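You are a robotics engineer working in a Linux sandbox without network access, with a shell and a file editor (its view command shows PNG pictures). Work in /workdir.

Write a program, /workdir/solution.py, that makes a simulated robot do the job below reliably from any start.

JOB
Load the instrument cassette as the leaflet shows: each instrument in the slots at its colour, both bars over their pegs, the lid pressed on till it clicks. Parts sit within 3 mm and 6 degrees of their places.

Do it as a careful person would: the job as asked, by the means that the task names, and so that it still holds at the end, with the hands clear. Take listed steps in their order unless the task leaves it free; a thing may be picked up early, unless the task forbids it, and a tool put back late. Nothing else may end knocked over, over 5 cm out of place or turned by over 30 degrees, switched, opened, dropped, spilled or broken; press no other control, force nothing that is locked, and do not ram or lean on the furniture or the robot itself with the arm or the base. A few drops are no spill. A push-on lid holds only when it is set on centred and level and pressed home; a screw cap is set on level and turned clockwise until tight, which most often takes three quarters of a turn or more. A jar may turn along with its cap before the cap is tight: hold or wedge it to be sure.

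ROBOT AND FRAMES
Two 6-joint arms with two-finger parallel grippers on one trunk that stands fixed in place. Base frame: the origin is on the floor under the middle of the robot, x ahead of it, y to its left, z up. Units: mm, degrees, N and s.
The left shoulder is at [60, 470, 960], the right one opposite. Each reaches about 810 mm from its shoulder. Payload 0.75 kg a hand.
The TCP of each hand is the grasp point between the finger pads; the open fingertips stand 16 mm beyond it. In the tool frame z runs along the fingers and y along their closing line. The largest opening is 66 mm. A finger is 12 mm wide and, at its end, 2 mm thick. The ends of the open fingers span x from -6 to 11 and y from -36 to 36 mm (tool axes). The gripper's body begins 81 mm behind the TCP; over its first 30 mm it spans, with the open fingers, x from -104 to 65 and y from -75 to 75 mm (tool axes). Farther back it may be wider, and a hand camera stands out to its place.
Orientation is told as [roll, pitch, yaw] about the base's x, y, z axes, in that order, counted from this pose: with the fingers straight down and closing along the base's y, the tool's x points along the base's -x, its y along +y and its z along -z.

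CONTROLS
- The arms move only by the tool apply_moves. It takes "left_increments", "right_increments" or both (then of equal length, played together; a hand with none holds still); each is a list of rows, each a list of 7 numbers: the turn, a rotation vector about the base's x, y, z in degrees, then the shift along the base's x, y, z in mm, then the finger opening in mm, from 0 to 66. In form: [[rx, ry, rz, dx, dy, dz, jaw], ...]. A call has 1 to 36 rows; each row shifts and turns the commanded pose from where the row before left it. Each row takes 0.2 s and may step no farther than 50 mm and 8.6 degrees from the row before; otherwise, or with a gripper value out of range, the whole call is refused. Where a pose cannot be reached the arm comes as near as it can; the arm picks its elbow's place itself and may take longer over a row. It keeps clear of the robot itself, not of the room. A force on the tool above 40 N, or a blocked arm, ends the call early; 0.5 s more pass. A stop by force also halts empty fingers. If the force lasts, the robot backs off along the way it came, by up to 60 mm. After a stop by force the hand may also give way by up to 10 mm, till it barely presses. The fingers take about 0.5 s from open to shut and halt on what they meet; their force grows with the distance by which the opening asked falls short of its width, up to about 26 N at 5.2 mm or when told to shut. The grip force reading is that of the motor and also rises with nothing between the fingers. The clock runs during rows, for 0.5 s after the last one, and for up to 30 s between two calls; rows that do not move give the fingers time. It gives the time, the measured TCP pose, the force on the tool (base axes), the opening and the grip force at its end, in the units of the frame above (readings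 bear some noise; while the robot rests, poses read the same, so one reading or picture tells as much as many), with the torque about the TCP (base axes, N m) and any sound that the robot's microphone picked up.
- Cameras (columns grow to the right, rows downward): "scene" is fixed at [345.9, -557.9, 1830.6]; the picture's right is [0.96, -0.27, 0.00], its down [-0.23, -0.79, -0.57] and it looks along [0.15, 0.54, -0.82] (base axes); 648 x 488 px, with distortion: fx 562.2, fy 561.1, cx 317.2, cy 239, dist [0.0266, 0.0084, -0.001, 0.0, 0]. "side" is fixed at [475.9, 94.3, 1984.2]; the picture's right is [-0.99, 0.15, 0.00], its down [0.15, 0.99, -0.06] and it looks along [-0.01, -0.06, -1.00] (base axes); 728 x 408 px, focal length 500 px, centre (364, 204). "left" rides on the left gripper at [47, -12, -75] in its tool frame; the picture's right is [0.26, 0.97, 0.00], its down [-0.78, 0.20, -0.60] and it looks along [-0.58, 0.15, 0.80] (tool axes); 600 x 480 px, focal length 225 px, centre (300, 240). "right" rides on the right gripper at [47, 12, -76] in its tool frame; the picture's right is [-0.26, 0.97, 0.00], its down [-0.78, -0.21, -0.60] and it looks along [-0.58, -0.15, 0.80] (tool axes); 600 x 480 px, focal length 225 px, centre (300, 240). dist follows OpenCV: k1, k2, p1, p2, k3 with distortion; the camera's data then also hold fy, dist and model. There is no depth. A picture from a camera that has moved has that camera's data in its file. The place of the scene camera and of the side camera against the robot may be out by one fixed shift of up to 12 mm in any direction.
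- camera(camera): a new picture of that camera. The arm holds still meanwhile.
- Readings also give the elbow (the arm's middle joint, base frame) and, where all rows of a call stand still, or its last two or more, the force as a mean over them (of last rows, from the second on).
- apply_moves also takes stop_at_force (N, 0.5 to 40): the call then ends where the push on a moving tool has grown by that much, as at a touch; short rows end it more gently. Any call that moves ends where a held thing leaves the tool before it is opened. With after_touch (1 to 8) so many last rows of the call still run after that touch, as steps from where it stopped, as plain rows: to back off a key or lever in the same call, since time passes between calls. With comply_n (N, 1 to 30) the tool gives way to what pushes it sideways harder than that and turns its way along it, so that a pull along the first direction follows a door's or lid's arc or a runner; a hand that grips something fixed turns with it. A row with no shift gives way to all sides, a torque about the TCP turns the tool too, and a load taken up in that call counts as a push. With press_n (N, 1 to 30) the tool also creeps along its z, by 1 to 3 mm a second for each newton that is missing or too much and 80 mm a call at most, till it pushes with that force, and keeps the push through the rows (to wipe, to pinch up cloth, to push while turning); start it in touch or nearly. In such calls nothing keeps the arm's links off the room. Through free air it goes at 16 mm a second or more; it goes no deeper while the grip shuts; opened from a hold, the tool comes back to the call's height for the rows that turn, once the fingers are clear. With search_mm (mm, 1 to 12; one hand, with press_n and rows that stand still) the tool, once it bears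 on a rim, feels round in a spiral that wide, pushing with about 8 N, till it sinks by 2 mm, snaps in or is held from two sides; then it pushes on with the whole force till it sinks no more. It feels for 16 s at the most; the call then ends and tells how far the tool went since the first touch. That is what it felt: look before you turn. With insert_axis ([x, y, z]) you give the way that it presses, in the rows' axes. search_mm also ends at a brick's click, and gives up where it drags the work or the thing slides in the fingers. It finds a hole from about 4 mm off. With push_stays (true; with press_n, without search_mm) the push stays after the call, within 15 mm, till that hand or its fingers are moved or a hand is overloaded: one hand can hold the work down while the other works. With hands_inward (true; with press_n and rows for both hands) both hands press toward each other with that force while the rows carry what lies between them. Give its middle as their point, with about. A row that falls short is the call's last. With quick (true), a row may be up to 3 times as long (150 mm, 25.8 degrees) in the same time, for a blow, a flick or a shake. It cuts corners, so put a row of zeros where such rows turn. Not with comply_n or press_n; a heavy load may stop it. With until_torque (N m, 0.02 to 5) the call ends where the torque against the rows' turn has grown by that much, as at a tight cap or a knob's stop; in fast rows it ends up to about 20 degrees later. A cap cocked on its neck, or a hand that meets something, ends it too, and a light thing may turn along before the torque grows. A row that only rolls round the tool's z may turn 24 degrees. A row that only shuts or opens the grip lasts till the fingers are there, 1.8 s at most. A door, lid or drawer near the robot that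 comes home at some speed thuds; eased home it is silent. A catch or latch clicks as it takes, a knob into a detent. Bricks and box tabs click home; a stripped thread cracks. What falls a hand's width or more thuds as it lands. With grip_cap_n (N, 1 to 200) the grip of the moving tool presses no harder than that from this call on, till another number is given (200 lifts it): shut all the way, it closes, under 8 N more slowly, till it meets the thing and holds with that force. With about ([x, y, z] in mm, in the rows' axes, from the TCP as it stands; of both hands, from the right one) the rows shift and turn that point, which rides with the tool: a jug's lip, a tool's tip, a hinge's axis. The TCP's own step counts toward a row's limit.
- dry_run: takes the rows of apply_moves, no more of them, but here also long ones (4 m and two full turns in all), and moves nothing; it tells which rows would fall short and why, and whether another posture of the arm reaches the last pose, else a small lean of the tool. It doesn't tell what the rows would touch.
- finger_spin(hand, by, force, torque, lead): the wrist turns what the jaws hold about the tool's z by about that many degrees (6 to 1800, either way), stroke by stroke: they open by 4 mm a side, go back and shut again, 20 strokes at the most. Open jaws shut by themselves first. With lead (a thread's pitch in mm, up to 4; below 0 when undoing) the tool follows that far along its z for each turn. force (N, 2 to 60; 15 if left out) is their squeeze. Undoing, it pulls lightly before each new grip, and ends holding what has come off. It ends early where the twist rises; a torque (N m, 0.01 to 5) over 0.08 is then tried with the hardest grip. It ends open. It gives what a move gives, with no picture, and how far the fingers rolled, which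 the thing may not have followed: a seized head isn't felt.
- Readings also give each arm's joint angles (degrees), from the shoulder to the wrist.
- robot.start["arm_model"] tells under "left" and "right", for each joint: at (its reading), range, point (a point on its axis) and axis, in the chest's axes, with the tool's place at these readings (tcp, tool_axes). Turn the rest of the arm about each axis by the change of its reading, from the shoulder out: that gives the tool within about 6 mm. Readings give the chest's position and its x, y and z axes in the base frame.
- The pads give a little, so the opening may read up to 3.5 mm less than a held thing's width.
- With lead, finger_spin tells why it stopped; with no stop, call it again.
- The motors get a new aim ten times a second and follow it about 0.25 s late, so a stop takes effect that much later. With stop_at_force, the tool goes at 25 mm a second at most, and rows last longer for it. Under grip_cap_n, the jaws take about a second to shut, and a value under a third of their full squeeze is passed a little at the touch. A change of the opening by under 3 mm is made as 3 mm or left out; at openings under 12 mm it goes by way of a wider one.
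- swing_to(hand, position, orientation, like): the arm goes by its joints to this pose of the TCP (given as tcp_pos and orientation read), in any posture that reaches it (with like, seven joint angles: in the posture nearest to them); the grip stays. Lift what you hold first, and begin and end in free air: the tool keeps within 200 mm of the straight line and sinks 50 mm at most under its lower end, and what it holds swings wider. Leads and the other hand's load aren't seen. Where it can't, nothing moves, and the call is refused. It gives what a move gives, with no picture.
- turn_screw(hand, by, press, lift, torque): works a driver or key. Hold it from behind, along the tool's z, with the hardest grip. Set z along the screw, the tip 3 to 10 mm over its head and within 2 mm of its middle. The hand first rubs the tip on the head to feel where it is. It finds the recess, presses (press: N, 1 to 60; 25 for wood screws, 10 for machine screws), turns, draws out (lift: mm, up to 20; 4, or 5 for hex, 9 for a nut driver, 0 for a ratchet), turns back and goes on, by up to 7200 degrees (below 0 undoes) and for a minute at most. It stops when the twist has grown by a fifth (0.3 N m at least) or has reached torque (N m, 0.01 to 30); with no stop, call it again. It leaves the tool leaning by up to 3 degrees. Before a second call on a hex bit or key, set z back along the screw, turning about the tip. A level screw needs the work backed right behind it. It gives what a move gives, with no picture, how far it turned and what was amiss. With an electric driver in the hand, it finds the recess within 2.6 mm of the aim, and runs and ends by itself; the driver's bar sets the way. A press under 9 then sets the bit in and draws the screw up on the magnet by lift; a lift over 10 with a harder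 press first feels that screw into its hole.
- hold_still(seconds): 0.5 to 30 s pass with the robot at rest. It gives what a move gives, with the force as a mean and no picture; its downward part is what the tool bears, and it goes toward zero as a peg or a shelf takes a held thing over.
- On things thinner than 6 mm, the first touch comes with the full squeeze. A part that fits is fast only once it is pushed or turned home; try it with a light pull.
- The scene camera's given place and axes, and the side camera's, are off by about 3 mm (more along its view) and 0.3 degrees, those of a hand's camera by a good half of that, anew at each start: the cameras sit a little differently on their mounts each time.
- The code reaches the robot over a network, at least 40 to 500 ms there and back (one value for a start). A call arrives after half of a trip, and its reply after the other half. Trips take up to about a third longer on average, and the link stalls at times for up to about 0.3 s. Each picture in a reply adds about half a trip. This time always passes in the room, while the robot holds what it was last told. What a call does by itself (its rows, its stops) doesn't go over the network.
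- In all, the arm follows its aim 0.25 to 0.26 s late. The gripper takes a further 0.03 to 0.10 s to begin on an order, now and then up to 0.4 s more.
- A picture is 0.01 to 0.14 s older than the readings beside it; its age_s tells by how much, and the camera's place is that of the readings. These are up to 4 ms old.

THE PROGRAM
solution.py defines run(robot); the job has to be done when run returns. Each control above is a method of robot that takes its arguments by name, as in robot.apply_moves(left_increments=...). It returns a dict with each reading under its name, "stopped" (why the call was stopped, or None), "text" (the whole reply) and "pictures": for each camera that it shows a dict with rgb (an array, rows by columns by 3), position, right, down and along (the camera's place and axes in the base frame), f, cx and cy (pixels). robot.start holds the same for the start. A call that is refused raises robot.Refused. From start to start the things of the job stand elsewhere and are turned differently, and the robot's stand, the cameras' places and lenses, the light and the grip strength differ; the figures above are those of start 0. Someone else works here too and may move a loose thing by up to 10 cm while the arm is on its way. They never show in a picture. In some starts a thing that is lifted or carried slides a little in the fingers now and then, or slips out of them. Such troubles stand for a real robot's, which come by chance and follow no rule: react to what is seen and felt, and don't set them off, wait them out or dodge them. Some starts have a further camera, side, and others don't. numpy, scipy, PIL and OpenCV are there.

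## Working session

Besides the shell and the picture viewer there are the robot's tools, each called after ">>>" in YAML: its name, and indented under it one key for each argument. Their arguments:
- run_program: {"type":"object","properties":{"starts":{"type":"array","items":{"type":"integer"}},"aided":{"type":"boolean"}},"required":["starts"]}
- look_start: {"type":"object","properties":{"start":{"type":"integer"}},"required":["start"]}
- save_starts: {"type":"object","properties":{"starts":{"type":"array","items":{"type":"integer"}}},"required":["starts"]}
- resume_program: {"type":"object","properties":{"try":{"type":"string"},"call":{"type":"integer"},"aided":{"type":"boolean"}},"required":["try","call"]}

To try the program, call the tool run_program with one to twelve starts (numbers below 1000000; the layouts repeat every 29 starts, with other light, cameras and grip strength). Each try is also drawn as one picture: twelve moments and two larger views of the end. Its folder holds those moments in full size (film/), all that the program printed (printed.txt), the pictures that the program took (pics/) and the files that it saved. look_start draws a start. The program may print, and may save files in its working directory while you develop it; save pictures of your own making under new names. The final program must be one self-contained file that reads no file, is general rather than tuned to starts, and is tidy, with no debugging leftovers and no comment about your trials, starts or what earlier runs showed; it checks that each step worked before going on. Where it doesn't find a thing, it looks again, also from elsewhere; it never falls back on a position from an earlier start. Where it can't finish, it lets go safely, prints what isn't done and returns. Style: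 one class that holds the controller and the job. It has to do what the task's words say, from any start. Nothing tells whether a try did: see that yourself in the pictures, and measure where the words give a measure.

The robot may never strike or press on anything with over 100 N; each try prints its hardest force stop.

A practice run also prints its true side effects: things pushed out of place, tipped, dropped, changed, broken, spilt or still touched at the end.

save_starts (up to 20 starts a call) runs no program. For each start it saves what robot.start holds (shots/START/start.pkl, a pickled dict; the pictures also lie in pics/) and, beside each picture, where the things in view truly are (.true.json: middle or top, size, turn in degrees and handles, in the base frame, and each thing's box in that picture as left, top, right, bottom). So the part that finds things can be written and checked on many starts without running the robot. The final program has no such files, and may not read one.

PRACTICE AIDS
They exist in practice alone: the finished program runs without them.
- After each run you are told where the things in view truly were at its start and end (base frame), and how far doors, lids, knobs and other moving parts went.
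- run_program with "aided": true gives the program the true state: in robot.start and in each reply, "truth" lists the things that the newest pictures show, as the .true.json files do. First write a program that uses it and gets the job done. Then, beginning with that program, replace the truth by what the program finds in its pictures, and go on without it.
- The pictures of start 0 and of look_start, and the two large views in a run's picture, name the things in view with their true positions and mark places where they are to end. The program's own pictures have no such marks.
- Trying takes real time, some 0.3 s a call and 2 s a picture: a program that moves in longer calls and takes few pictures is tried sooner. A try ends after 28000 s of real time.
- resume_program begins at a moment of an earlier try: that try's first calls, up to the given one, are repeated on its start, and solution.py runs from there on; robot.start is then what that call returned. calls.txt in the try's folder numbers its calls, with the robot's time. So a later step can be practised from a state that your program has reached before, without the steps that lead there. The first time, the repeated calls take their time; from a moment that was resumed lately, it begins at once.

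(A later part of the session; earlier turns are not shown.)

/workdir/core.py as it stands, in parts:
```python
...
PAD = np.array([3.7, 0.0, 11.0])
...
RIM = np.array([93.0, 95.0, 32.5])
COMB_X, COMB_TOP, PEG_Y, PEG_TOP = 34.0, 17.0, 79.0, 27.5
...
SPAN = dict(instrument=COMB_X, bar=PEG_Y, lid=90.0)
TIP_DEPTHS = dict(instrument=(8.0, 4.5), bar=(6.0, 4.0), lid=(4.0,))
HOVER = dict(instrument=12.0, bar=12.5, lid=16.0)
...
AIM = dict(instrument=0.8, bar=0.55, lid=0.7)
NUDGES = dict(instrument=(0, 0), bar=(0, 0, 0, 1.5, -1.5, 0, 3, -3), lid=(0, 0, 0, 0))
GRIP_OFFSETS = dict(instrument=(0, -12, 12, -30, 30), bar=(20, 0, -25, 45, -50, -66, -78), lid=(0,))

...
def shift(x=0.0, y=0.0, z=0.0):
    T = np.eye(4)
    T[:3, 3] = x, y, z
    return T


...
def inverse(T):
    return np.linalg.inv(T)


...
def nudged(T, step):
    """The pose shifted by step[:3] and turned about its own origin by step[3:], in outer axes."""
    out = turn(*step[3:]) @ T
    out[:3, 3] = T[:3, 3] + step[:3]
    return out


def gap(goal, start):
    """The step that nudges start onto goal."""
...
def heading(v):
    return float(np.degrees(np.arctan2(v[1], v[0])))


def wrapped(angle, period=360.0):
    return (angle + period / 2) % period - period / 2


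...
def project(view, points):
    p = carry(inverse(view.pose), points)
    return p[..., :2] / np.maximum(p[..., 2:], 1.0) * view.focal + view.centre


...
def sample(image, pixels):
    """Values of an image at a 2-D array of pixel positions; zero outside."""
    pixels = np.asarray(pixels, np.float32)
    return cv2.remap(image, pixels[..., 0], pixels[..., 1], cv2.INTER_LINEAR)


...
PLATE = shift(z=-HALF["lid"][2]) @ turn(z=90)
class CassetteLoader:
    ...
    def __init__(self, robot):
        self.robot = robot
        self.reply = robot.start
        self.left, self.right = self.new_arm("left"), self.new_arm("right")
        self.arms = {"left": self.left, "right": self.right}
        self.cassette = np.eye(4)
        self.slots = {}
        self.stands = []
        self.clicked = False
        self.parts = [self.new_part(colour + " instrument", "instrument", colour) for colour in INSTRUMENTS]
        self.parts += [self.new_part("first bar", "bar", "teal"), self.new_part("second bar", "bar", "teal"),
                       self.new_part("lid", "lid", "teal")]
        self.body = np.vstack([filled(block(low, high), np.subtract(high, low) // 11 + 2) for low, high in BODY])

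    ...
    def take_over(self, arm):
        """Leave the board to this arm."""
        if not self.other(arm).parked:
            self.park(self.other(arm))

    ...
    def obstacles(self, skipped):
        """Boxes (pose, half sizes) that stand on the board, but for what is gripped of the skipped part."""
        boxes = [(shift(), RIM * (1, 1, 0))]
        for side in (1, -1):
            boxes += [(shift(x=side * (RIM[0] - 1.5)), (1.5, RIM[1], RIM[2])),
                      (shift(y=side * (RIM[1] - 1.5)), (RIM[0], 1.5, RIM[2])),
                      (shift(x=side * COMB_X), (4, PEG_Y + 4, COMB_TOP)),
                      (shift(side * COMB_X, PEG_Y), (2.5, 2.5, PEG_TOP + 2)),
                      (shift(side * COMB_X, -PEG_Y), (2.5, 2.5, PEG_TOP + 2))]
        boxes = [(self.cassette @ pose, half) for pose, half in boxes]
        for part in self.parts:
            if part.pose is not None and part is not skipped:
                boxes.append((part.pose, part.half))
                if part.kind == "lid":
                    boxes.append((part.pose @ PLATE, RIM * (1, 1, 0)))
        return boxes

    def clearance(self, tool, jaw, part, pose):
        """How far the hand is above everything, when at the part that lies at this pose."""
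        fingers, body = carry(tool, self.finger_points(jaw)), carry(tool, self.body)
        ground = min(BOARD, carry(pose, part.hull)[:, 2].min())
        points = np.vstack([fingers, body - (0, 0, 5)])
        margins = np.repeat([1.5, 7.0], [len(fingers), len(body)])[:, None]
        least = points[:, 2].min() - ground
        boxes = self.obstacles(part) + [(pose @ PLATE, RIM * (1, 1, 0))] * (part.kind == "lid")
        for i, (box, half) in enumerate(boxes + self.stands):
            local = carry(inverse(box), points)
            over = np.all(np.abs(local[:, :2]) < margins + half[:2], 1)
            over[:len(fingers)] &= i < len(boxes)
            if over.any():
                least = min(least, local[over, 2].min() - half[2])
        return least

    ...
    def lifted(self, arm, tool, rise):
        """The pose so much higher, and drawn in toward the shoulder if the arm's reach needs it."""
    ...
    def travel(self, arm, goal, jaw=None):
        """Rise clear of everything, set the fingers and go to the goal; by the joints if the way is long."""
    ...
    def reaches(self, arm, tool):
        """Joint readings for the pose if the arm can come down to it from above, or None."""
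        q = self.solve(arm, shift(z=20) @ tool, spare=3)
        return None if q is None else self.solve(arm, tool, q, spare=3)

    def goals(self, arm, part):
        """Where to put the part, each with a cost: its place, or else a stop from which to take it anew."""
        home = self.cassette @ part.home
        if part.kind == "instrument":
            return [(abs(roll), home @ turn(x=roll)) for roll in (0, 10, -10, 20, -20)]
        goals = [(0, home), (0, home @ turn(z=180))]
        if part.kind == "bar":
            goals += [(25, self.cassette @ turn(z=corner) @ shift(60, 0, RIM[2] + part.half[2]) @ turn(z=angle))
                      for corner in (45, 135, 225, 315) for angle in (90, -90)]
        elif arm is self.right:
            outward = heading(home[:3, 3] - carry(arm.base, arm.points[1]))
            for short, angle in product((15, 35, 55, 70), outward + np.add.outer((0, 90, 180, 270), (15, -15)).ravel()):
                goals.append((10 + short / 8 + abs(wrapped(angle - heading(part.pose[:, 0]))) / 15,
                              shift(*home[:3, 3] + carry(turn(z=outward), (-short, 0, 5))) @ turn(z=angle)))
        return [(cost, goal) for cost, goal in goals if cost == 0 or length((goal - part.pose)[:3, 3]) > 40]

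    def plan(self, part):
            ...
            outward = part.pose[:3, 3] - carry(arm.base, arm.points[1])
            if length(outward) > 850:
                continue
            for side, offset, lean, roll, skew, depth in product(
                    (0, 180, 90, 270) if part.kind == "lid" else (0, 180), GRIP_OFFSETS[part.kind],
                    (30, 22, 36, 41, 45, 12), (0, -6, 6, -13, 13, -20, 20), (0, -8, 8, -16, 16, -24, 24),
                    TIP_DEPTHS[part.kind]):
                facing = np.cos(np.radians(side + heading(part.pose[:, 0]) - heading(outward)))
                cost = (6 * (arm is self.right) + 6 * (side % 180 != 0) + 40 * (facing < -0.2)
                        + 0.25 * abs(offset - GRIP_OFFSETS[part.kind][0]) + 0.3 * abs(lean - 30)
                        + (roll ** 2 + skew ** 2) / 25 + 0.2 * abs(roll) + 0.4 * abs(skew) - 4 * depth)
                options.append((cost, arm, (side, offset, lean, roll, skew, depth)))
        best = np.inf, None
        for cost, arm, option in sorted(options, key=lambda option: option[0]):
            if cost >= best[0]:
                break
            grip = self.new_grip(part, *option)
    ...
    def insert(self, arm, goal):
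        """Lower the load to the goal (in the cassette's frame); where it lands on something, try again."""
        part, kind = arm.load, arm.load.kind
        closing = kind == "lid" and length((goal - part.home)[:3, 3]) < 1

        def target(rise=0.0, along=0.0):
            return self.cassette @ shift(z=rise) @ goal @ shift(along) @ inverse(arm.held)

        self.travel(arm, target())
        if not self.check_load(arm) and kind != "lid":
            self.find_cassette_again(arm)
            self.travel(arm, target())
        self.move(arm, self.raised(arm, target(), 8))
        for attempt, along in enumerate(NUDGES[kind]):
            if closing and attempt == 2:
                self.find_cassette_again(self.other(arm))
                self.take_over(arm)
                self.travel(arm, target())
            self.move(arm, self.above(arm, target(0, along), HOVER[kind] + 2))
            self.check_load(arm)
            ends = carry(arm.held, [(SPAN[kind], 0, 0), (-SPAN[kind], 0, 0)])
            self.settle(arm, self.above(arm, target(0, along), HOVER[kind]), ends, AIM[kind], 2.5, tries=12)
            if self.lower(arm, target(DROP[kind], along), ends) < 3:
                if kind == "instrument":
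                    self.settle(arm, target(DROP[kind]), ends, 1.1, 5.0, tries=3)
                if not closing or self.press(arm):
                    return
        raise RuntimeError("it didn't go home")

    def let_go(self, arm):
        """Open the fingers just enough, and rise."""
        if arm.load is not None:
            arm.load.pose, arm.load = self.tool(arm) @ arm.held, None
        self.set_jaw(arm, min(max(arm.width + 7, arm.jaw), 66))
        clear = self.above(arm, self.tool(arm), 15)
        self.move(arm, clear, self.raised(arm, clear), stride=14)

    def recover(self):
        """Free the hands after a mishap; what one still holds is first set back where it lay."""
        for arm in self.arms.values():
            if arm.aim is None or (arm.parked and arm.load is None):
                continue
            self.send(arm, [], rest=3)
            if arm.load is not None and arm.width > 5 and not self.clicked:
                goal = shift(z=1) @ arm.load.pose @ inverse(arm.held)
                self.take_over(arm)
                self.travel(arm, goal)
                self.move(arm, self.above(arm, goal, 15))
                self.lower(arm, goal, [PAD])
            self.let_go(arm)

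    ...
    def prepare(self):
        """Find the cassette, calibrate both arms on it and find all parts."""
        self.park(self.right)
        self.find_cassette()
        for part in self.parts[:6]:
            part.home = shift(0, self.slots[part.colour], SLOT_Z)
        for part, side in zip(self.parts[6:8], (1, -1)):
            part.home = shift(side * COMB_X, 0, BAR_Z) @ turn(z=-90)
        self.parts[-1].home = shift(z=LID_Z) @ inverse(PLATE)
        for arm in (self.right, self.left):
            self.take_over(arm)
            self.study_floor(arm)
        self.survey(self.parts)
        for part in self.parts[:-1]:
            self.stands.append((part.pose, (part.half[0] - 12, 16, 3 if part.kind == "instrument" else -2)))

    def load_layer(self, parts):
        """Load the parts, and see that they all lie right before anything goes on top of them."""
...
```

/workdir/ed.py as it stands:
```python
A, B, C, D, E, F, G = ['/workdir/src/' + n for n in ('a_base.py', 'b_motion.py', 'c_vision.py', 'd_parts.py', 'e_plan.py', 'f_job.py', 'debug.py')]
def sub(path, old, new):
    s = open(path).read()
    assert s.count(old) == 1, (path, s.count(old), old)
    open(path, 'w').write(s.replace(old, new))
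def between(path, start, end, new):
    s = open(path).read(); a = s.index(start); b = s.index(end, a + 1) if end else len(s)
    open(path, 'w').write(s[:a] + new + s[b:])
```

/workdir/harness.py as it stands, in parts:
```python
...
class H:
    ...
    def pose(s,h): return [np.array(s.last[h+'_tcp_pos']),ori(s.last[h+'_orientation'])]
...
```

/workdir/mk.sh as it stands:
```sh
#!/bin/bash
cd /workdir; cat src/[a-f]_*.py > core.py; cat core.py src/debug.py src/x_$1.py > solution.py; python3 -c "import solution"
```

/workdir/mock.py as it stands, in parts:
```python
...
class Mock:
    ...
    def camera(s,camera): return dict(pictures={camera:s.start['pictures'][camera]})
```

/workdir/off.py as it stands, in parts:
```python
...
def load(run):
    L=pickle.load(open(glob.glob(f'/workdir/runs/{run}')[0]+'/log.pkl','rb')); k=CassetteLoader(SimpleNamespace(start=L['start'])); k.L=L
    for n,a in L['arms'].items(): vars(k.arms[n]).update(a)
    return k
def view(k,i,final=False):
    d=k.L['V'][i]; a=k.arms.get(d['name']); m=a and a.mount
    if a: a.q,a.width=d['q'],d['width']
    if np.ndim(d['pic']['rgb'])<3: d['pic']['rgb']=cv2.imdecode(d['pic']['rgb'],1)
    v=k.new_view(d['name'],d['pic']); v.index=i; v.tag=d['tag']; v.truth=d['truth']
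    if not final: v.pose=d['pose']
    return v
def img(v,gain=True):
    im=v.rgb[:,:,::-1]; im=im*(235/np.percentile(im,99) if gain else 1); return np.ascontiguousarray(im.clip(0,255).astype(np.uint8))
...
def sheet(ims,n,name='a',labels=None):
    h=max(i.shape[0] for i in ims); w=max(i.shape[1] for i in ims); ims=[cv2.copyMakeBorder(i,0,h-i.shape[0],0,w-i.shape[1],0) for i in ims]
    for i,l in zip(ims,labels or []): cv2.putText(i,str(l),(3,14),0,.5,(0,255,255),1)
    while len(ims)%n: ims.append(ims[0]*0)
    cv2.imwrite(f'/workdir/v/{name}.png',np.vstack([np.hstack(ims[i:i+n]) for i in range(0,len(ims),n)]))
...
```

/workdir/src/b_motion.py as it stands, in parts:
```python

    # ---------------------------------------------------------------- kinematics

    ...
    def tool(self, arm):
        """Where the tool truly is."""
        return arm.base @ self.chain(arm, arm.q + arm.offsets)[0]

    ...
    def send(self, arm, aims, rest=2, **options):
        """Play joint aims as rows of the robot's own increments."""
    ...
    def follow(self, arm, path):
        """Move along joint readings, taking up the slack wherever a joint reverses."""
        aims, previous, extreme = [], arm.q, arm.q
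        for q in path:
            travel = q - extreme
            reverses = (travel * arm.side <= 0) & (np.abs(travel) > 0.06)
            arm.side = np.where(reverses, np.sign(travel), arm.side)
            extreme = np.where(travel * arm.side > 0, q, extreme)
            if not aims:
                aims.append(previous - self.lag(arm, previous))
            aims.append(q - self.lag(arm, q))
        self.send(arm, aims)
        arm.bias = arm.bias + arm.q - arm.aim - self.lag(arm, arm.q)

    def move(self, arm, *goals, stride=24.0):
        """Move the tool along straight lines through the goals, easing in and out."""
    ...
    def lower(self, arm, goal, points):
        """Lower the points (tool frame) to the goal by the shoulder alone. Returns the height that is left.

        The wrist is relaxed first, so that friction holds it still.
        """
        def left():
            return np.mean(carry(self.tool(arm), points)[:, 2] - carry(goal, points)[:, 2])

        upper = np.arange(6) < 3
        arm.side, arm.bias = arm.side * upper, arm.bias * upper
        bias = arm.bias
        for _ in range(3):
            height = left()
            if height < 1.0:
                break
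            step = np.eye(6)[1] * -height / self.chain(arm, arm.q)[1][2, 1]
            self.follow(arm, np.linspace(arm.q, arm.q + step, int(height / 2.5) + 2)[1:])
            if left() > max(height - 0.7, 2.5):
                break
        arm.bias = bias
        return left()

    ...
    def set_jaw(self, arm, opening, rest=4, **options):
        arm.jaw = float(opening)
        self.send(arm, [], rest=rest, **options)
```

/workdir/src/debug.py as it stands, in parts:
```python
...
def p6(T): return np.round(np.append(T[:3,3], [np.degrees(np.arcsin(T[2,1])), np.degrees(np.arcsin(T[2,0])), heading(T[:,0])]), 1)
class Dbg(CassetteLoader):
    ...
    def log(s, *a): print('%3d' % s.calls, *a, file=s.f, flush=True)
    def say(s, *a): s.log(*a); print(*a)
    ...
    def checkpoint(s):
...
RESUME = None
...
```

```bash
cd /workdir && grep -v "floor v" runs/024_start123/log.txt | sed -n '/PLAN blue/,/PLAN orange/p' | cut -c1-170 | sed -n 8,18p; echo; grep -v "floor v" runs/024_start123/log.txt | sed -n '/PLAN second/,/PLAN lid/p' | cut -c1-170 | head -26; echo;  grep -v "floor v" runs/024_start127/log.txt | sed -n '/PLAN first/,/PLAN second/p' | cut -c1-170 | head -30
```

```text
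106    hand v25 True change [ 0.29  0.48 -0.69 -0.   -0.    0.1 ] at [-1.  62.5 57.1  0.2 -0.1 -0.2] w 9.5 ((197, 149, 203, -0.14, 1), array([-0.05,  0.44, -0.86, -0.09, 
109    hand v26 True change [ 0.21  0.    0.49 -0.    0.    0.02] at [ 1.8 62.  28.4 -1.4  1.1  0.3] w 9.5 ((195, 170, 200, -0.29, 1), array([ 0.23, -0.  ,  0.49, -0.08, 
111    settle True 2 [ 1.4  0.3  3.9  1.4 -0.1  3.5] -> [ 0.6 -0.4 -0.1  0.6 -0.3 -0.1] F [-0.4, -1.2, 0.8]
113    lower 1.0 2 [2.  0.3 1.1 2.  0.4 0.8] F [-0.1, 1.0, 3.4]
116    settle False 3 [2.  0.3 1.1 2.  0.4 0.8] -> [ 1.9  0.5 -0.3  1.9  0.4  0.8] F [6.1, -3.9, 6.8]
117    jaw 16.4 16.5 0.0
121   CASSETTE MOVED [-1.2  1.4  0.   0.   0.  -0.4]
121    spot v27 blue instrument [ 2.5 62.4 12.  -0.  -0.   0.1] ((298, 254, 300, -0.03, 1), array([-0.07,  0.34]))
121 PLAN blue instrument left z [ 0.5   0.   -0.87] y [-0. -1. -0.] off 0.0 jaw 19.0 goal [ 0.  62.5 12.5  0.   0.   0. ] 0.1
123    spot v28 blue instrument [ 2.1 62.3 11.9  0.   0.   0.1] ((300, 254, 300, -0.11, 1), array([0.42, 0.05]))
125    spot v29 blue instrument [ 1.8 62.2 11.9  0.   0.   0. ] ((298, 241, 300, -0.12, 1), array([ 0.19, -0.32]))

254 PLAN second bar left z [ 0.59  0.18 -0.79] y [-0.   -0.97 -0.22] off -50.0 jaw 28.0 goal [-34.    0.   23.5   0.    0.  -90. ] 0.4
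259    spot v54 second bar [146.1  -7.7   7.6  -0.    0.  -89.7] ((300, 296, 300, 0.1, 1), array([-0.26, -0.12]))
261    spot v55 second bar [146.1  -7.8   7.6   0.    0.  -89.8] ((229, 224, 229, -0.08, 0), array([-0.09, -0.97]))
263    settle True 1 [-0.8  1.3 -3.1 -0.9  1.3 -3. ] -> [-0.2  0.4 -1.5 -0.3  0.4 -1.7] F [7.0, -3.7, 0.3]
265    lower 6.6 2 [-0.6  0.8  6.7 -0.6  0.8  6.5] F [-6.7, 4.2, 8.2]
267    jaw 35.0 35.0 0.1
274   CASSETTE MOVED [-0.1  1.5  0.   0.   0.  -0.3]
274    spot v56 second bar [146.3  -7.2  10.    0.   -0.  -89.7] ((248, 241, 248, -1.43, 0), array([ 1.14, -0.13]))
274 PLAN second bar left z [ 0.69  0.17 -0.7 ] y [ 0.14 -0.98 -0.1 ] off -25.0 jaw 28.1 goal [-34.   -0.   23.5   0.    0.  -90. ] 0.2
279   CASSETTE MOVED [-1.3  0.8  0.   0.   0.  -0.3]
279    spot v57 second bar [145.9  -7.7   7.7  -0.    0.  -89.7] ((300, 292, 300, 0.13, 1), array([-0.06, -0.11]))
281    spot v58 second bar [145.8  -7.7   7.5  -0.    0.  -89.7] ((300, 291, 300, 0.1, 1), array([-0.16, -0.31]))
283    settle True 1 [1.6 0.1 1.7 1.4 0.1 1.5] -> [-0.5 -0.1 -2.7 -0.7 -0.1 -2.8] F [2.4, -0.8, 1.3]
285    lower 4.7 2 [-1.1  1.4  4.8 -1.3  1.4  4.6] F [-4.4, 2.6, 5.3]
287    jaw 34.8 35.0 0.0
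293   CASSETTE MOVED [-1.3  1.2  0.   0.   0.   0.4]
293    spot v59 second bar [147.3  -8.4  10.    0.   -0.  -90.3] ((249, 243, 249, -1.36, 0), array([1.08, 0.25]))
293 PLAN second bar left z [ 0.69  0.17 -0.7 ] y [ 0.14 -0.98 -0.1 ] off -25.0 jaw 28.1 goal [-34.    0.   23.5   0.    0.  -90. ] 0.2
298   CASSETTE MOVED [-2.3  0.4  0.   0.   0.   0.3]
298    spot v60 second bar [147.   -9.    7.6  -0.    0.  -90.3] ((300, 295, 300, 0.15, 1), array([-0.11, -0.04]))
300    spot v61 second bar [146.6  -8.9   7.7  -0.    0.  -90.4] ((300, 291, 300, 0.09, 1), array([-0.15, -0.33]))
302    settle True 1 [-0.2  1.7 -4.5 -0.3  1.7 -4.5] -> [-0.6 -0.5 -2.3 -0.4 -0.5 -2.8] F [5.5, -2.8, -0.9]
303    lower -2.9 1 [-2.5  1.6 -2.9 -2.3  1.6 -3. ] F [-4.5, 4.1, 0.1]
305    settle True 2 [-2.5  1.6 -2.9 -2.3  1.6 -3. ] -> [ 0.7  0.2 -1.8  0.5  0.2 -2.3] F [0.0, 0.4, 1.0]
306    jaw 0 12.9 33.5
310    hand v62 True change [-0.15  0.51  0.54  0.    0.44  0.88] at [-34.5   2.1  50.3   0.2  -0.4 -88.8] w 12.9 ((240, 219, 241, 0.31, 1), array([-0.25,  0.48,  0.43,  

187 PLAN first bar left z [ 0.59  0.   -0.81] y [-0. -1. -0.] off 20.0 jaw 26.0 goal [ 34.    0.   23.5   0.    0.  -90. ] 0.1
192    spot v44 first bar [143.8 194.3  10.2   0.   -0.  -89.8] ((300, 292, 300, 0.24, 1), array([0.84, 0.26]))
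194    spot v45 first bar [143.8 194.6  10.3   0.   -0.  -89.8] ((300, 293, 300, 0.12, 1), array([0.77, 0.41]))
196    settle True 1 [-1.2 -1.1 -3.5 -0.9 -1.1 -3.7] -> [-0.6  0.2 -0.8 -0.6  0.2 -0.8] F [8.6, -1.5, -0.1]
197    lower -3.1 1 [-1.8  1.5 -3.3 -1.7  1.5 -2.9] F [-5.3, 0.3, -1.0]
199    settle False 2 [-1.8  1.5 -3.3 -1.7  1.5 -2.9] -> [-2.8  0.4 -2.6 -2.5  0.4 -2.5] F [-0.1, -0.3, -0.7]
200    jaw 0 12.8 33.0
201    !! 201 stopped in row 6 (left hand): the held thing left the tool; the commanded pose is now the measured one | ['stopped in row 6 (left hand): the held thing left
203    jaw 7.0 6.0 0.0
210    spot v46 first bar [144.7 191.3   9.7  -0.    0.  -90.8] ((271, 267, 300, -0.53, 1), array([ 0.51, -0.15]))
210 PLAN first bar left z [ 0.59  0.   -0.81] y [-0. -1. -0.] off 20.0 jaw 26.0 goal [ 34.    0.   23.5   0.    0.  -90. ] 0.1
215    spot v47 first bar [144.3 192.6  10.3   0.   -0.  -90.8] ((300, 293, 300, 0.25, 1), array([0.83, 0.59]))
217    spot v48 first bar [144.  192.7  10.1   0.   -0.  -90.7] ((300, 289, 300, 0.1, 1), array([0.78, 0.39]))
218    settle True 0 [-0.3  0.8 -3.  -0.3  0.8 -2.9] -> [-0.3  0.8 -3.  -0.3  0.8 -2.9] F [2.8, -0.7, -0.6]
220    lower -4.0 2 [-0.7  1.3 -4.1 -0.7  1.3 -3.9] F [3.3, -0.2, 1.2]
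220    settle True 0 [-0.7  1.3 -4.1 -0.7  1.3 -3.9] -> [-0.7  1.3 -4.1 -0.7  1.3 -3.9] F [3.3, -0.2, 1.2]
221    jaw 0 12.8 33.5
225   CASSETTE MOVED [-1.5  0.9  0.   0.   0.   0.1]
225    hand v49 True change [ 0.44 -0.62 -2.21  0.   -3.97 -0.3 ] at [ 36.2  -1.   56.4   0.5   4.6 -90.3] w 12.8 ((261, 231, 264, 0.06, 1), array([ 0.39, -0.63, -2.21,  
228    hand v50 True change [-0.59 -0.21  0.43  0.   -0.47  0.11] at [ 34.8  -0.2  37.2   1.3   1.3 -89.6] w 12.8 ((260, 238, 262, 0.03, 1), array([-0.54, -0.21,  0.41,  
229    settle True 1 [ 1.  -0.   2.1 -0.  -0.1  0.5] -> [-0.1  0.1  2.1  0.1  0.1  0.6] F [6.1, -3.0, 0.6]
230    lower -0.5 1 [-0.5  0.4  0.5 -0.4  0.3 -1.5] F [-1.3, 1.2, 0.6]
231    jaw 19.8 19.9 0.5
237   CASSETTE MOVED [-0.6 -0.2  0.   0.   0.  -0. ]
237    spot v51 first bar [ 33.6  -1.6  24.2   0.   -2.  -89.1] ((300, 195, 300, -0.38, 1), array([0.25, 3.67]))
237 ok fir 1.6 0.7 c187 p8
237 PLAN second bar left z [ 0.64  0.17 -0.75] y [ 0.14 -0.98 -0.1 ] off -25.0 jaw 28.1 goal [-34.    0.   23.5   0.    0.  -90. ] 0.2
```

```bash
cd /workdir && sed -n 262,268p runs/024_start123/calls.txt | cut -c1-200; cat > solution.py <<'EOF'
def run(robot):
    for c in ("left", "scene", "side"):
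        try: robot.camera(camera=c)
        except Exception as e: print(e)
EOF
```

```text
262 615.4 s apply_moves
263 617.5 s apply_moves
264 620.5 s apply_moves
265 622.8 s apply_moves
266 624.5 s apply_moves
267 627.5 s apply_moves
268 630.6 s apply_moves
```

>>> resume_program:
  try: "024_start123"
  call: 265

```text
start 123: the program ran to its end; ended at 625 s after 3 calls; force stops 0; side effects: cassette board is still touched; picture: runs/025_start123/film.png
truly, at the start (base frame, mm): blue mirror middle [469.0, 217.0, 925.0], turned -86.0 degrees; red explorer middle [447.0, 308.0, 925.0], turned -86.0 degrees; green scaler middle [458.0, 154.0, 925.0], turned -86.0 degrees; yellow excavator middle [449.0, 278.0, 925.0], turned -86.0 degrees; purple plugger middle [456.0, 185.0, 925.0], turned -86.0 degrees; orange burnisher middle [452.0, 247.0, 925.0], turned -86.0 degrees; retaining bar middle [598.0, 231.0, 921.0], turned -86.0 degrees; retaining bar middle [613.0, 31.0, 921.0], turned -86.0 degrees; cassette lid middle [504.0, -191.0, 922.0], turned -86.0 degrees; instrument cassette middle [468.0, 28.0, 927.0], turned -86.0 degrees; instrument board middle [509.0, 19.0, 914.0], turned -86.0 degrees
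truly, at the end (base frame, mm): blue mirror middle [479.0, 92.0, 926.0], turned -86.0 degrees; red explorer middle [465.0, 66.0, 926.0], turned -86.0 degrees; green scaler middle [466.0, 41.0, 926.0], turned -86.0 degrees; yellow excavator middle [467.0, 17.0, 926.0], turned -86.0 degrees; purple plugger middle [469.0, -9.0, 926.0], turned -86.0 degrees; orange burnisher middle [471.0, -34.0, 926.0], turned -86.0 degrees; retaining bar middle [501.0, 32.0, 936.0], turned -86.0 degrees; retaining bar middle [613.0, 31.0, 921.0], turned -86.0 degrees; cassette lid middle [504.0, -191.0, 922.0], turned -86.0 degrees; instrument board middle [509.0, 19.0, 914.0], turned -86.0 degrees; instrument cassette middle [467.0, 29.0, 927.0], turned -86.0 degrees; leaflet middle [807.0, 29.0, 1033.0], turned -88.0 degrees; rumpled scrub top middle [690.0, 515.0, 944.0], its own corners (two of the hem, then the upper outer ends) [[705.0, 422.0, 903.0], [670.0, 524.0, 902.0], [824.0, 445.0, 912.0], [635.0, 442.0, 901.0]], the middle of its top edge [714.0, 628.0, 905.0], 12% lying open
```

```bash
cd /workdir && ls runs/025_start123/pics runs/025_start123/film | head -30; python3 - <<'EOF'
import cv2, glob, numpy as np
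f = sorted(glob.glob('/workdir/runs/025_start123/pics/*.png'))
l = cv2.imread([x for x in f if 'left' in x][-1]); s = cv2.imread([x for x in f if 'scene' in x][-1])
s = cv2.resize(s[60:300, 130:430], None, fx=2, fy=2, interpolation=cv2.INTER_CUBIC)
im = np.hstack([l, s]).astype(float)
cv2.imwrite('/workdir/v/a.png', (255 * (im / 255) ** 0.7).astype(np.uint8))
EOF
```

```text
runs/025_start123/film:
00_0s.png
01_32s.png
02_65s.png
03_94s.png
04_131s.png
05_165s.png
06_220s.png
07_277s.png
08_347s.png
09_433s.png
10_544s.png
11_625s.png

runs/025_start123/pics:
310_left.json
310_left.png
311_scene.json
311_scene.png
312_side.json
312_side.png
```

View /workdir/v/a.png

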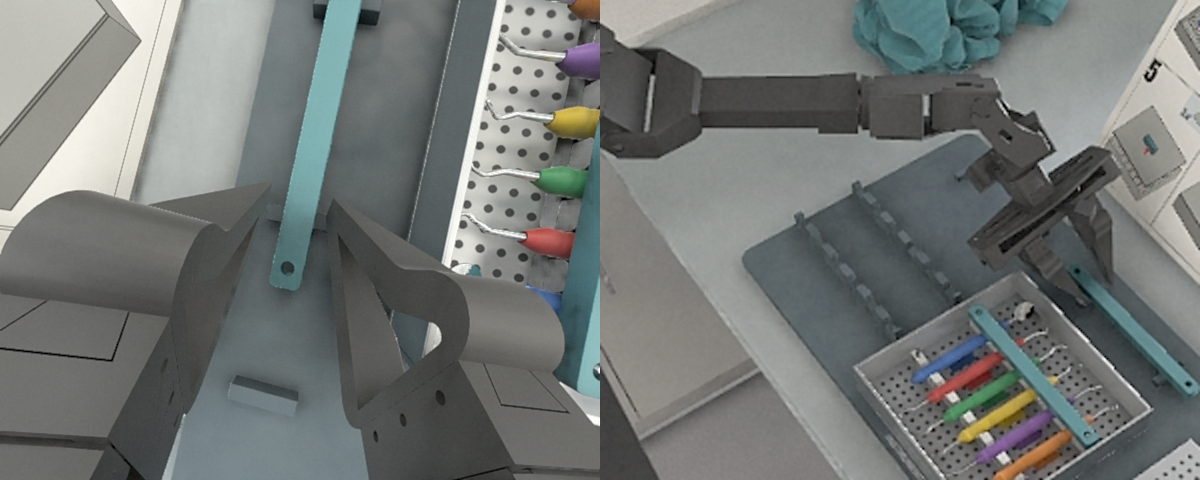

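```bash
cd /workdir && cat > s5.py <<'EOF'
from off import *
k = load('024_start123')
ims = []
for i, z, c in [(54, 3.0, (145, 0)), (55, 3.0, (145, 20)), (41, 10, (0, 230)), (42, 10, (0, 230))]:
    v = view(k, i); d = k.L['V'][i]; print(i, d['tag'], v.pose[:3, 3])
    s = np.arange(-80, 80, 0.4); g = np.stack(np.meshgrid(s, s, [z]), -1)[:, :, 0] + (*c, 0)
    im = sample(img(v), project(v, g)); im = (255 * (im / 255.) ** 0.6).astype(np.uint8)
    for t in range(-80, 80, 10):
        p = int((t + 80) / 0.4); cv2.line(im, (p, 0), (p, 6), (0, 0, 255)); cv2.line(im, (0, p), (6, p), (0, 0, 255))
        if t % 20 == 0: cv2.putText(im, str(t + c[0]), (p - 8, 16), 0, .33, (0, 255, 255)); cv2.putText(im, str(t + c[1]), (8, p + 3), 0, .33, (0, 255, 255))
    ims.append(im)
sheet(ims, 4)
EOF
python3 s5.py
```

```text
54 second bar [134.72  62.74 155.18]
55 second bar [133.8   60.52 115.66]
41 purple instrument [-17.87 -22.28 118.21]
42 purple instrument [-54.79  -3.05 190.68]
```

View /workdir/v/a.png

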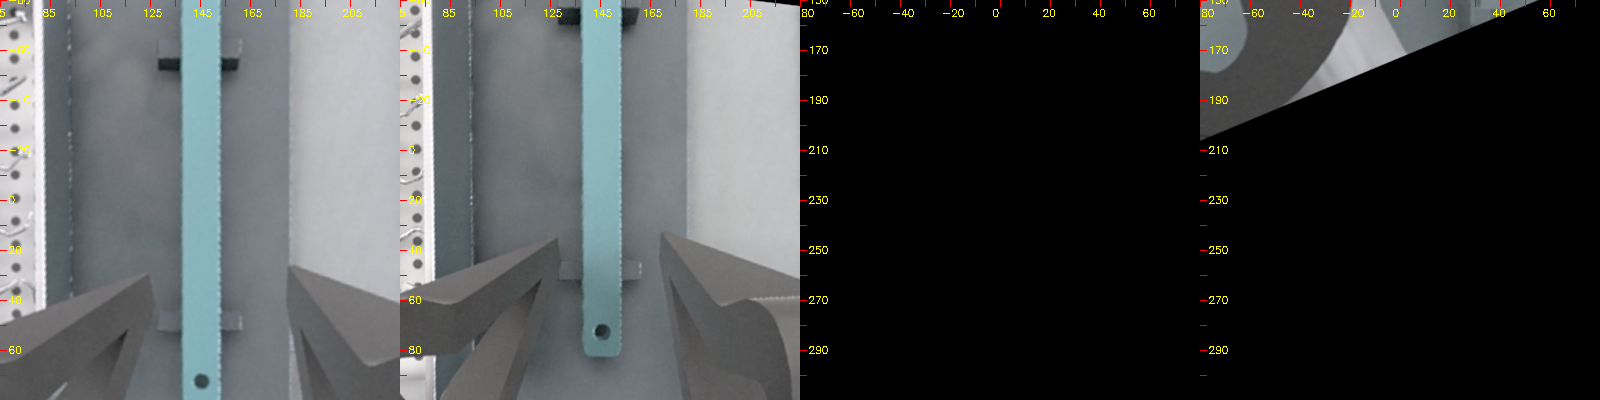

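```bash
cd /workdir && grep -v "floor v\|push" runs/023_start81/log.txt | sed -n '/PLAN lid/,$p' | cut -c1-150; grep "PLAN lid" runs/024_start130/log.txt runs/024_start134/log.txt | cut -c1-160; cat t3.py | head -40
```

```text
299 PLAN lid right z [-0.71  0.   -0.71] y [ 0.  1. -0.] off 0.0 jaw 27.0 goal [ -36.1  -41.5   49.     0.     0.  -146.1] 1.5
308    spot v61 lid [ -26.3 -254.    10.9   -1.7   -1.8  176.2] (21, 128, 142, 10, 10)
310    spot v62 lid [ -26.7 -253.7   11.2   -1.8   -1.9  176.2] (26, 136, 151, 10, 10)
313    settle True 2 [-0.6 -1.5 -1.5 -0.6 -1.7 -1.8] -> [ 0.5  0.5 -0.3  0.5  0.5 -0.2] F [2.7, 2.4, -1.1]
315    lower -1.0 2 [-0.3  0.4 -1.  -0.2  0.5 -1.1] F [-2.0, -1.0, 0.7]
315    settle True 0 [-0.3  0.4 -1.  -0.2  0.5 -1.1] -> [-0.3  0.4 -1.  -0.2  0.5 -1.1] F [-2.0, -1.0, 0.7]
316    jaw 0 15.5 32.5
320    hand v63 True change [-0.06  0.09  0.03  0.5  -0.03 -0.15] at [ -36.6  -42.    68.     0.6    0.  -145.8] w 15.5 (30, 136, 153, 8, 8)
323    hand v64 True change [ 0.   -0.    0.   -0.01 -0.    0.  ] at [ -35.9  -42.    63.8   -0.7   -1.1 -146.3] w 15.5 (30, 137, 153, 8, 8)
324    settle True 1 [ 0.1 -0.1 -1.3  0.5 -0.8 -1.7] -> [ 0.2 -0.3 -2.5 -0.3  0.5 -2.4] F [5.6, 7.9, -2.1]
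327    lower 1.2 3 [-0.4  0.2  0.4 -1.3  1.5  1.9] F [-2.5, -2.2, -0.2]
328    jaw 22.5 22.6 0.0
334    spot v65 lid [ -36.3  -41.8   47.4   -2.9   -1.9 -145.6] (26, 228, 246, 10, 10)
334 PLAN lid left z [-0.26  0.61 -0.75] y [ 0.96  0.27 -0.1 ] off 0.0 jaw 61.3 goal [ -0.   0.  44.   0.   0. -90.] 0.9
340    spot v66 lid [ -36.   -42.2   47.2   -2.9   -2.  -145.6] (22, 172, 199, 10, 10)
342    spot v67 lid [ -35.9  -42.3   47.2   -2.9   -1.9 -145.6] (22, 170, 194, 10, 10)
343    settle True 0 [ 0.4  0.1 -1.3  0.4  0.1 -1.4] -> [ 0.4  0.1 -1.3  0.4  0.1 -1.4] F [0.3, -1.2, 1.5]
344    lower 0.1 1 [0.7 0.4 0.1 0.6 0.6 0.1] F [-0.4, 1.6, 2.2]
344    settle True 0 [0.7 0.4 0.1 0.6 0.6 0.1] -> [0.7 0.4 0.1 0.6 0.6 0.1] F [-0.4, 1.6, 2.2]
345    jaw 0 54.6 32.8
349    hand v68 True change [ -0.2    0.41  -1.44  -0.57  -3.13 -15.32] at [  -1.6   -1.7   66.9   -0.3    3.5 -105.7] w 53.9 (27, 160, 188, 10, 10)
352    hand v69 True change [-0.31  0.43 -2.24 -0.41  1.9   2.42] at [  0.9   0.   55.9   0.3  -0.7 -87.8] w 53.6 (24, 159, 189, 10, 10)
354    settle True 2 [ 4.4 -0.  -7.5 -2.4 -0.1 -1.5] -> [ 0.1 -0.1  1.2 -0.5 -0.2  1. ] F [5.4, -5.5, -2.2]
356    lower 0.3 2 [-0.3  0.8  0.5 -0.1  0.8  0.1] F [-3.0, 1.0, 0.0]
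361    text ['heard: snap']
364    jaw 60.6 60.5 0.0
367    spot v70 lid [ -0.2   0.1  43.8   0.    0.  -89.8] (20, 197, 222, 10, 10)
367 ok lid 0.2 -0.2 c299 p10
369    jaw 66 65.7 0.0
runs/024_start130/log.txt:306 PLAN lid right z [ 0.71  0.   -0.71] y [-0. -1. -0.] off 0.0 jaw 27.0 goal [-10.6 -10.6  49.    0.    0.   29.8] 1.1
runs/024_start130/log.txt:343 PLAN lid left z [-0.5  -0.09 -0.86] y [ 0.    0.99 -0.1 ] off 0.0 jaw 27.9 goal [ 0.  0. 44.  0.  0. 90.] 0.1
runs/024_start134/log.txt:298 PLAN lid right z [ 0.66  0.   -0.75] y [-0. -1. -0.] off 0.0 jaw 27.0 goal [-10.5 -10.7  49.    0.    0.   60.5] 0.8
runs/024_start134/log.txt:335 PLAN lid left z [-0.5   0.   -0.87] y [ 0.  1. -0.] off 0.0 jaw 27.0 goal [ 0.  0. 44.  0.  0. 90.] 0.0
import sys,os,json; os.chdir('/workdir/v'); sys.path.insert(0,'/workdir')
from solution import *
import solution,mock,glob
solution.print=lambda *a,**k:(Dbg.out.append('[%s]'%a[0]) if ':' in str(a[0]) or not isinstance(a[0],str) else None)
REST=dict(zip([c+' instrument' for c in 'green purple blue orange yellow red'.split()],[shift(0,126+31*j,11.5) for j in range(6)]))
REST.update({'first bar':shift(145,193,7.5)@turn(z=-90),'second bar':shift(145,-7,7.5)@turn(z=-90)})
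def spot(s,v,p,near,r,rises=0):
    if p.pose is None: p.pose=REST[p.name]
    return True
def set_jaw(s,a,o,rest=4,**k):
    CassetteLoader.set_jaw(s,a,o if o else s.w,rest,**k)
pl=Dbg.plan
def plan(s,p):
    r=pl(s,p); s.w=r[1].width-1; g=r[1]; y=g.tool[:3,1]; z=g.tool[:3,2]
    s.out.append('%s:%s l%.0f r%.0f s%.0f o%.0f j%.0f%s'%(p.name[:3],r[0].name[0],np.degrees(np.arccos(-z[2])),np.degrees(np.arcsin(y[2])),wrapped(heading(y),90),carry(g.tool,PAD)[0]*np.sign(z[0] if abs(z[0])>abs(z[1]) else 1),g.jaw,'' if length((r[2]-p.home)[:2,3])<1 else ' STAGE%s'%p6(r[2])[[1,5]])); return r
for n in map(int,sys.argv[1:]):
    TT={t['name']:t for f in glob.glob(f'../shots/{n}/pics/000_*.true.json') for t in json.load(open(f))['things']}; T=TT.get('instrument cassette',dict(centre=[548,113],yaw=-89)); W=shift(*T['centre'][:2],913.5)@turn(z=T['yaw']+90)
    l=TT['cassette lid']; REST['lid']=inverse(W)@shift(*l['centre'][:2],913.5+14.5)@turn(z=l['yaw'])
    Dbg.find_tags=lambda s,v:(W,'orange purple yellow green red blue'.split()); Dbg.sight_floor=lambda s,a,v:a.sightings.append(0) or True; Dbg.dump=lambda s:print(n,' | '.join(x for x in s.out if 'l30 r0 s0 o0' not in x.replace('-0','0')))
    Dbg.spot=spot; Dbg.misplacement=CassetteLoader.misplacement; Dbg.spot_in_hand=lambda *a:True; Dbg.set_jaw=set_jaw; Dbg.plan=plan; Dbg.out=[]; Dbg.checkpoint=lambda s:0; Dbg.press=lambda s,a:setattr(s,'clicked',True) or True; Dbg.say=Dbg.log; Dbg.new_view=lambda *a:SimpleNamespace(pose=0)
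    try: run(mock.Mock(n))
    except Exception as e: traceback.print_exc(limit=-4)
```

```bash
cd /workdir && python3 - <<'EOF'
from ed import *
sub(B, """        upper = np.arange(6) < 3
        arm.side, arm.bias = arm.side * upper, arm.bias * upper
        bias = arm.bias
""", """        bias = arm.bias
""")
sub(B, '''Returns the height that is left.

        The wrist is relaxed first, so that friction holds it still.
        """''', '''Returns the height that is left."""''')
# supports
sub(A, "TIP_DEPTHS =", "SUPPORTS = dict(instrument=(COMB_X, 3.0), bar=(54.5, -5.0))\nTIP_DEPTHS =")
sub(A, "bar=(20, 0, -25, 45, -50, -66, -78)", "bar=(20, 0, -25, -38, 45, -50, -66, -78)")
sub(A, "NUDGES = dict(instrument=(0, 0), bar=(0, 0, 0, 1.5, -1.5, 0, 3, -3), lid=(0, 0, 0, 0))",
       "NUDGES = dict(instrument=(0, 0, 0), bar=(0, 0, 0, 1.5, -1.5, 0, 3, -3, 0), lid=(0, 0, 0, 0))\nENTERED = dict(instrument=5.0, bar=3.0, lid=3.5)")
sub(F, """        for part in self.parts[:-1]:
            self.stands.append((part.pose, (part.half[0] - 12, 16, 3 if part.kind == "instrument" else -2)))
""", """        for part in self.parts[:-1]:
            x, top = SUPPORTS[part.kind]
            self.supports += [(part.pose @ shift(side * x), (4, 16.5, top)) for side in (1, -1)]
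""")
sub(A, "self.stands = []", "self.supports = []")
sub(E, "boxes = [(self.cassette @ pose, half) for pose, half in boxes]", "boxes = [(self.cassette @ pose, half) for pose, half in boxes] + self.supports")
sub(E, """        boxes = self.obstacles(part) + [(pose @ PLATE, RIM * (1, 1, 0))] * (part.kind == "lid")
        for i, (box, half) in enumerate(boxes + self.stands):
""", """        for box, half in self.obstacles(part) + [(pose @ PLATE, RIM * (1, 1, 0))] * (part.kind == "lid"):
""")
sub(E, "            over[:len(fingers)] &= i < len(boxes)\n", "")
# lid
sub(F, """                goals.append((10 + short / 8 + abs(wrapped(angle - heading(part.pose[:, 0]))) / 15,
""", """                turns = wrapped(angle - heading(part.pose[:, 0])), wrapped(angle - heading(home[:, 0]), 180)
                goals.append((10 + short / 8 + abs(turns[0]) / 30 + abs(turns[1]) / 10,
""")
sub(F, "6 * (side % 180 != 0) + 40", "(side % 180 != 0) * (12 + 4 * abs(skew)) + 40")
sub(F, "ends) < 3:", "ends) < ENTERED[kind] + min(attempt, 3) / 2:")
sub(F, """        raise RuntimeError("it didn't go home")\n""", "")
between(F, "    def recover(self):", "    # ------", '''    def set_back(self, arm):
        """Lower the load to where it lay, or as near to that as the arm reaches."""
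        goal = self.lifted(arm, arm.load.pose @ inverse(arm.held), 15)
        self.take_over(arm)
        self.travel(arm, goal)
        self.move(arm, goal)
        self.lower(arm, shift(z=-14) @ goal, [PAD])

    def recover(self):
        """Free the hands after a mishap."""
        for arm in self.arms.values():
            if arm.aim is None or (arm.parked and arm.load is None):
                continue
            self.send(arm, [], rest=3)
            try:
                if arm.load is not None and arm.width > 5 and not self.clicked:
                    self.set_back(arm)
            finally:
                self.let_go(arm)

''')
EOF
./mk.sh job; cat mock.py | head -30; (python3 t3.py $(seq 0 14) > v/t3a.txt & python3 t3.py $(seq 15 28) > v/t3b.txt; wait); cat v/t3a.txt v/t3b.txt | sed 's/gre:[^|]*| //;s/red:[^|]*| //;s/blu:[^|]*| //;s/yel:[^|]*| //;s/pur:[^|]*| //;s/fir:[^|]*| //'
```

```text
import pickle,numpy as np,copy
from kin import *
class Mock:
    class Refused(Exception): pass
    def __init__(s,n):
        s.start=pickle.load(open(f'/workdir/shots/{n}/start.pkl','rb')); s.r={k:v for k,v in s.start.items() if k not in('pictures','arm_model')}; s.r['stopped']=None
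        s.a={h:Arm(s.start,h) for h in('left','right')}; s.q={h:np.array(s.start[h+'_joint angles'])[J] for h in s.a}; s.c=copy.deepcopy(s.q)
        s.lo=np.array([-.3,.45,.1,-.45,-.15,-.25]); s.hi=np.array([.3,2.2,1.1,0,.15,.25]); s.P={h:list(s.a[h].fk(s.c[h])[:2]) for h in s.a}
    def out(s):
        for h in s.a:
            p,R,_=s.a[h].fk(s.q[h]); s.r[h+'_tcp_pos']=list(p); s.r[h+'_orientation']=list(rpy(R)); s.r[h+'_joint angles']=list(np.insert(s.q[h],2,0))
        return dict(s.r)
    def go(s,h,q0):
        s.c[h],e=s.a[h].ik(*s.P[h],q0); assert e<.1,e
        s.q[h]=np.clip(s.q[h],s.c[h]+s.lo,s.c[h]+s.hi)
    def swing_to(s,hand,position,orientation,like):
        s.P[hand]=[np.array(position),ori(orientation)]; s.go(hand,np.array(like)[J]); return s.out()
    def apply_moves(s,**k):
        for h in s.a:
            rows=k.get(h+'_increments',[]); assert len(rows)<=36
            for r in rows:
                assert np.linalg.norm(r[:3])<=8.6 and np.linalg.norm(r[3:6])<=50,r
                s.P[h]=[s.P[h][0]+r[3:6],rot(r[:3])@s.P[h][1]]; s.go(h,s.c[h]); s.r[h+'_grip_width']=r[6]
        return s.out()
    def camera(s,camera): return dict(pictures={camera:s.start['pictures'][camera]})
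0 ora:l l36 r6 s-0 o0 j24 | sec:l l45 r-6 s8 o-38 j28 | lid:l l31 r-6 s-0 o0 j28
1 sec:l l36 r-6 s-0 o20 j27 | lid:r l41 r-0 s0 o-0 j27 STAGE[ -11.  -117.8]
2 sec:l l46 r-13 s-0 o20 j28
3 sec:l l43 r-13 s8 o-66 j29 | lid:r l45 r-0 s0 o-0 j27
4 sec:l l41 r-0 s-0 o20 j26 | lid:r l45 r-0 s0 o-0 j27 STAGE[ -10.2 -121.9]
5 sec:l l36 r-0 s-0 o20 j26 | lid:r l41 r-0 s0 o-0 j27 STAGE[ -10.4 -121.3]
6 sec:l l36 r-0 s-0 o20 j26 | lid:r l36 r-0 s0 o-0 j27 STAGE[ -10.8 -119. ]
7 ora:l l32 r13 s-0 o0 j21 | sec:l l45 r-6 s8 o-25 j28 | lid:r l41 r-0 s0 o-0 j27
8 ora:l l31 r6 s-0 o0 j24 | sec:l l45 r-6 s-0 o20 j27 | lid:r l45 r6 s-8 o-0 j29 STAGE[ -21.6 -126.9]
9 sec:r l41 r6 s0 o-25 j27
10 ora:l l31 r6 s-0 o0 j24 | sec:l l46 r-13 s8 o-38 j22 | lid:r l36 r-0 s0 o-0 j27
11 sec:l l45 r-6 s8 o0 j28 | lid:r l41 r-0 s0 o-0 j27 STAGE[ -39.8 -118.7]
12 sec:l l45 r-6 s8 o0 j28
13 sec:r l45 r6 s0 o-66 j27 | lid:r l36 r-0 s0 o-0 j27
14 sec:l l36 r-6 s-0 o20 j27 | lid:r l45 r-0 s-0 o0 j27 STAGE[-10.6  30. ] | lid:l l31 r-6 s0 o-0 j28
15 sec:l l30 r-0 s-0 o20 j26 | lid:r l45 r-0 s0 o-0 j27
16 ora:l l41 r6 s-0 o12 j20 | sec:r l45 r6 s0 o-38 j27
17 sec:l l41 r-20 s8 o-66 j26 | lid:r l45 r-0 s0 o-0 j27
18 sec:l l36 r-6 s-0 o20 j27 | lid:r l41 r-0 s-0 o0 j27 STAGE[-10.6  60. ]
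19 sec:l l46 r-13 s-0 o20 j28
20 ora:l l36 r6 s-0 o0 j24 | sec:r l41 r6 s-8 o-25 j28
21 sec:l l46 r-13 s-0 o20 j28 | lid:r l36 r-0 s0 o-0 j27
22 sec:l l41 r-6 s8 o-25 j28
23 ora:l l31 r6 s-0 o0 j24 | sec:l l48 r-20 s8 o-78 j30 STAGE[ 42.4 -45. ] | sec:l l30 r-0 s-0 o20 j26 | lid:r l45 r-0 s0 o-0 j27 STAGE[ -41.6 -145.9] | lid:l l32 r-13 s24 o0 j26
24 ora:l l36 r6 s-0 o0 j24 | sec:r l48 r20 s0 o-66 j29 | lid:r l41 r-0 s0 o-0 j27
25 sec:l l45 r-6 s8 o-38 j28 | lid:r l36 r-0 s0 o-0 j27
26 sec:r l46 r13 s0 o-25 j28 | lid:r l36 r-0 s0 o-0 j27
27 fir:l l41 r-0 s-0 o20 j26 | sec:l l45 r-0 s-0 o20 j26 | lid:r l36 r-0 s0 o-0 j27
28 sec:l l43 r-13 s-0 o20 j28 | lid:r l45 r6 s-8 o-0 j29 STAGE[ -22.4 -125.3]
```

```bash
cd /workdir && cat > src/x_chaos.py <<'EOF'
def body(k):
    rng = np.random.default_rng(int(np.asarray(k.robot.start['pictures']['left']['rgb']).sum()) % 100000)
    names = [p.name for p in k.parts]; w = np.array([1] * 6 + [1.6, 1.6, 2.2])
    drops = set(rng.choice(names, 3, replace=False, p=w / w.sum())); moves = set(rng.choice(names, 2, replace=False))
    if RESUME: k.prepare = lambda: None; drops = moves = set()
    insert, load = k.insert, k.load
    def insert2(arm, goal):
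        if arm.load.name in drops:
            drops.remove(arm.load.name); T = k.tool(arm); f = rng.uniform(0.1, 0.95)
            k.travel(arm, k.lifted(arm, nudged(T, gap(k.cassette @ goal @ inverse(arm.held), T) * f), 0))
            k.say('DROP', arm.load.name[:3], p6(k.tool(arm) @ arm.held)[[0, 1, 2, 5]], 'c%d' % k.calls)
            k.set_jaw(arm, 30); k.set_jaw(arm, 0)
            raise RuntimeError('')
        insert(arm, goal)
    def load2(part):
        if part.name in moves:
            moves.remove(part.name); a = rng.uniform(0, 6.3)
            part.pose = nudged(part.pose, np.array([np.cos(a), np.sin(a), 0, 0, 0, rng.uniform(-.4, .4)]) * rng.uniform(30, 100)); k.log('MOVE', part.name, p6(part.pose))
        load(part)
    recover = k.recover
    def recover2():
        k.checkpoint(); recover()
    k.insert, k.load, k.recover = insert2, load2, recover2
    k.run()
EOF
./mk.sh chaos
```

```text
(no output)
```

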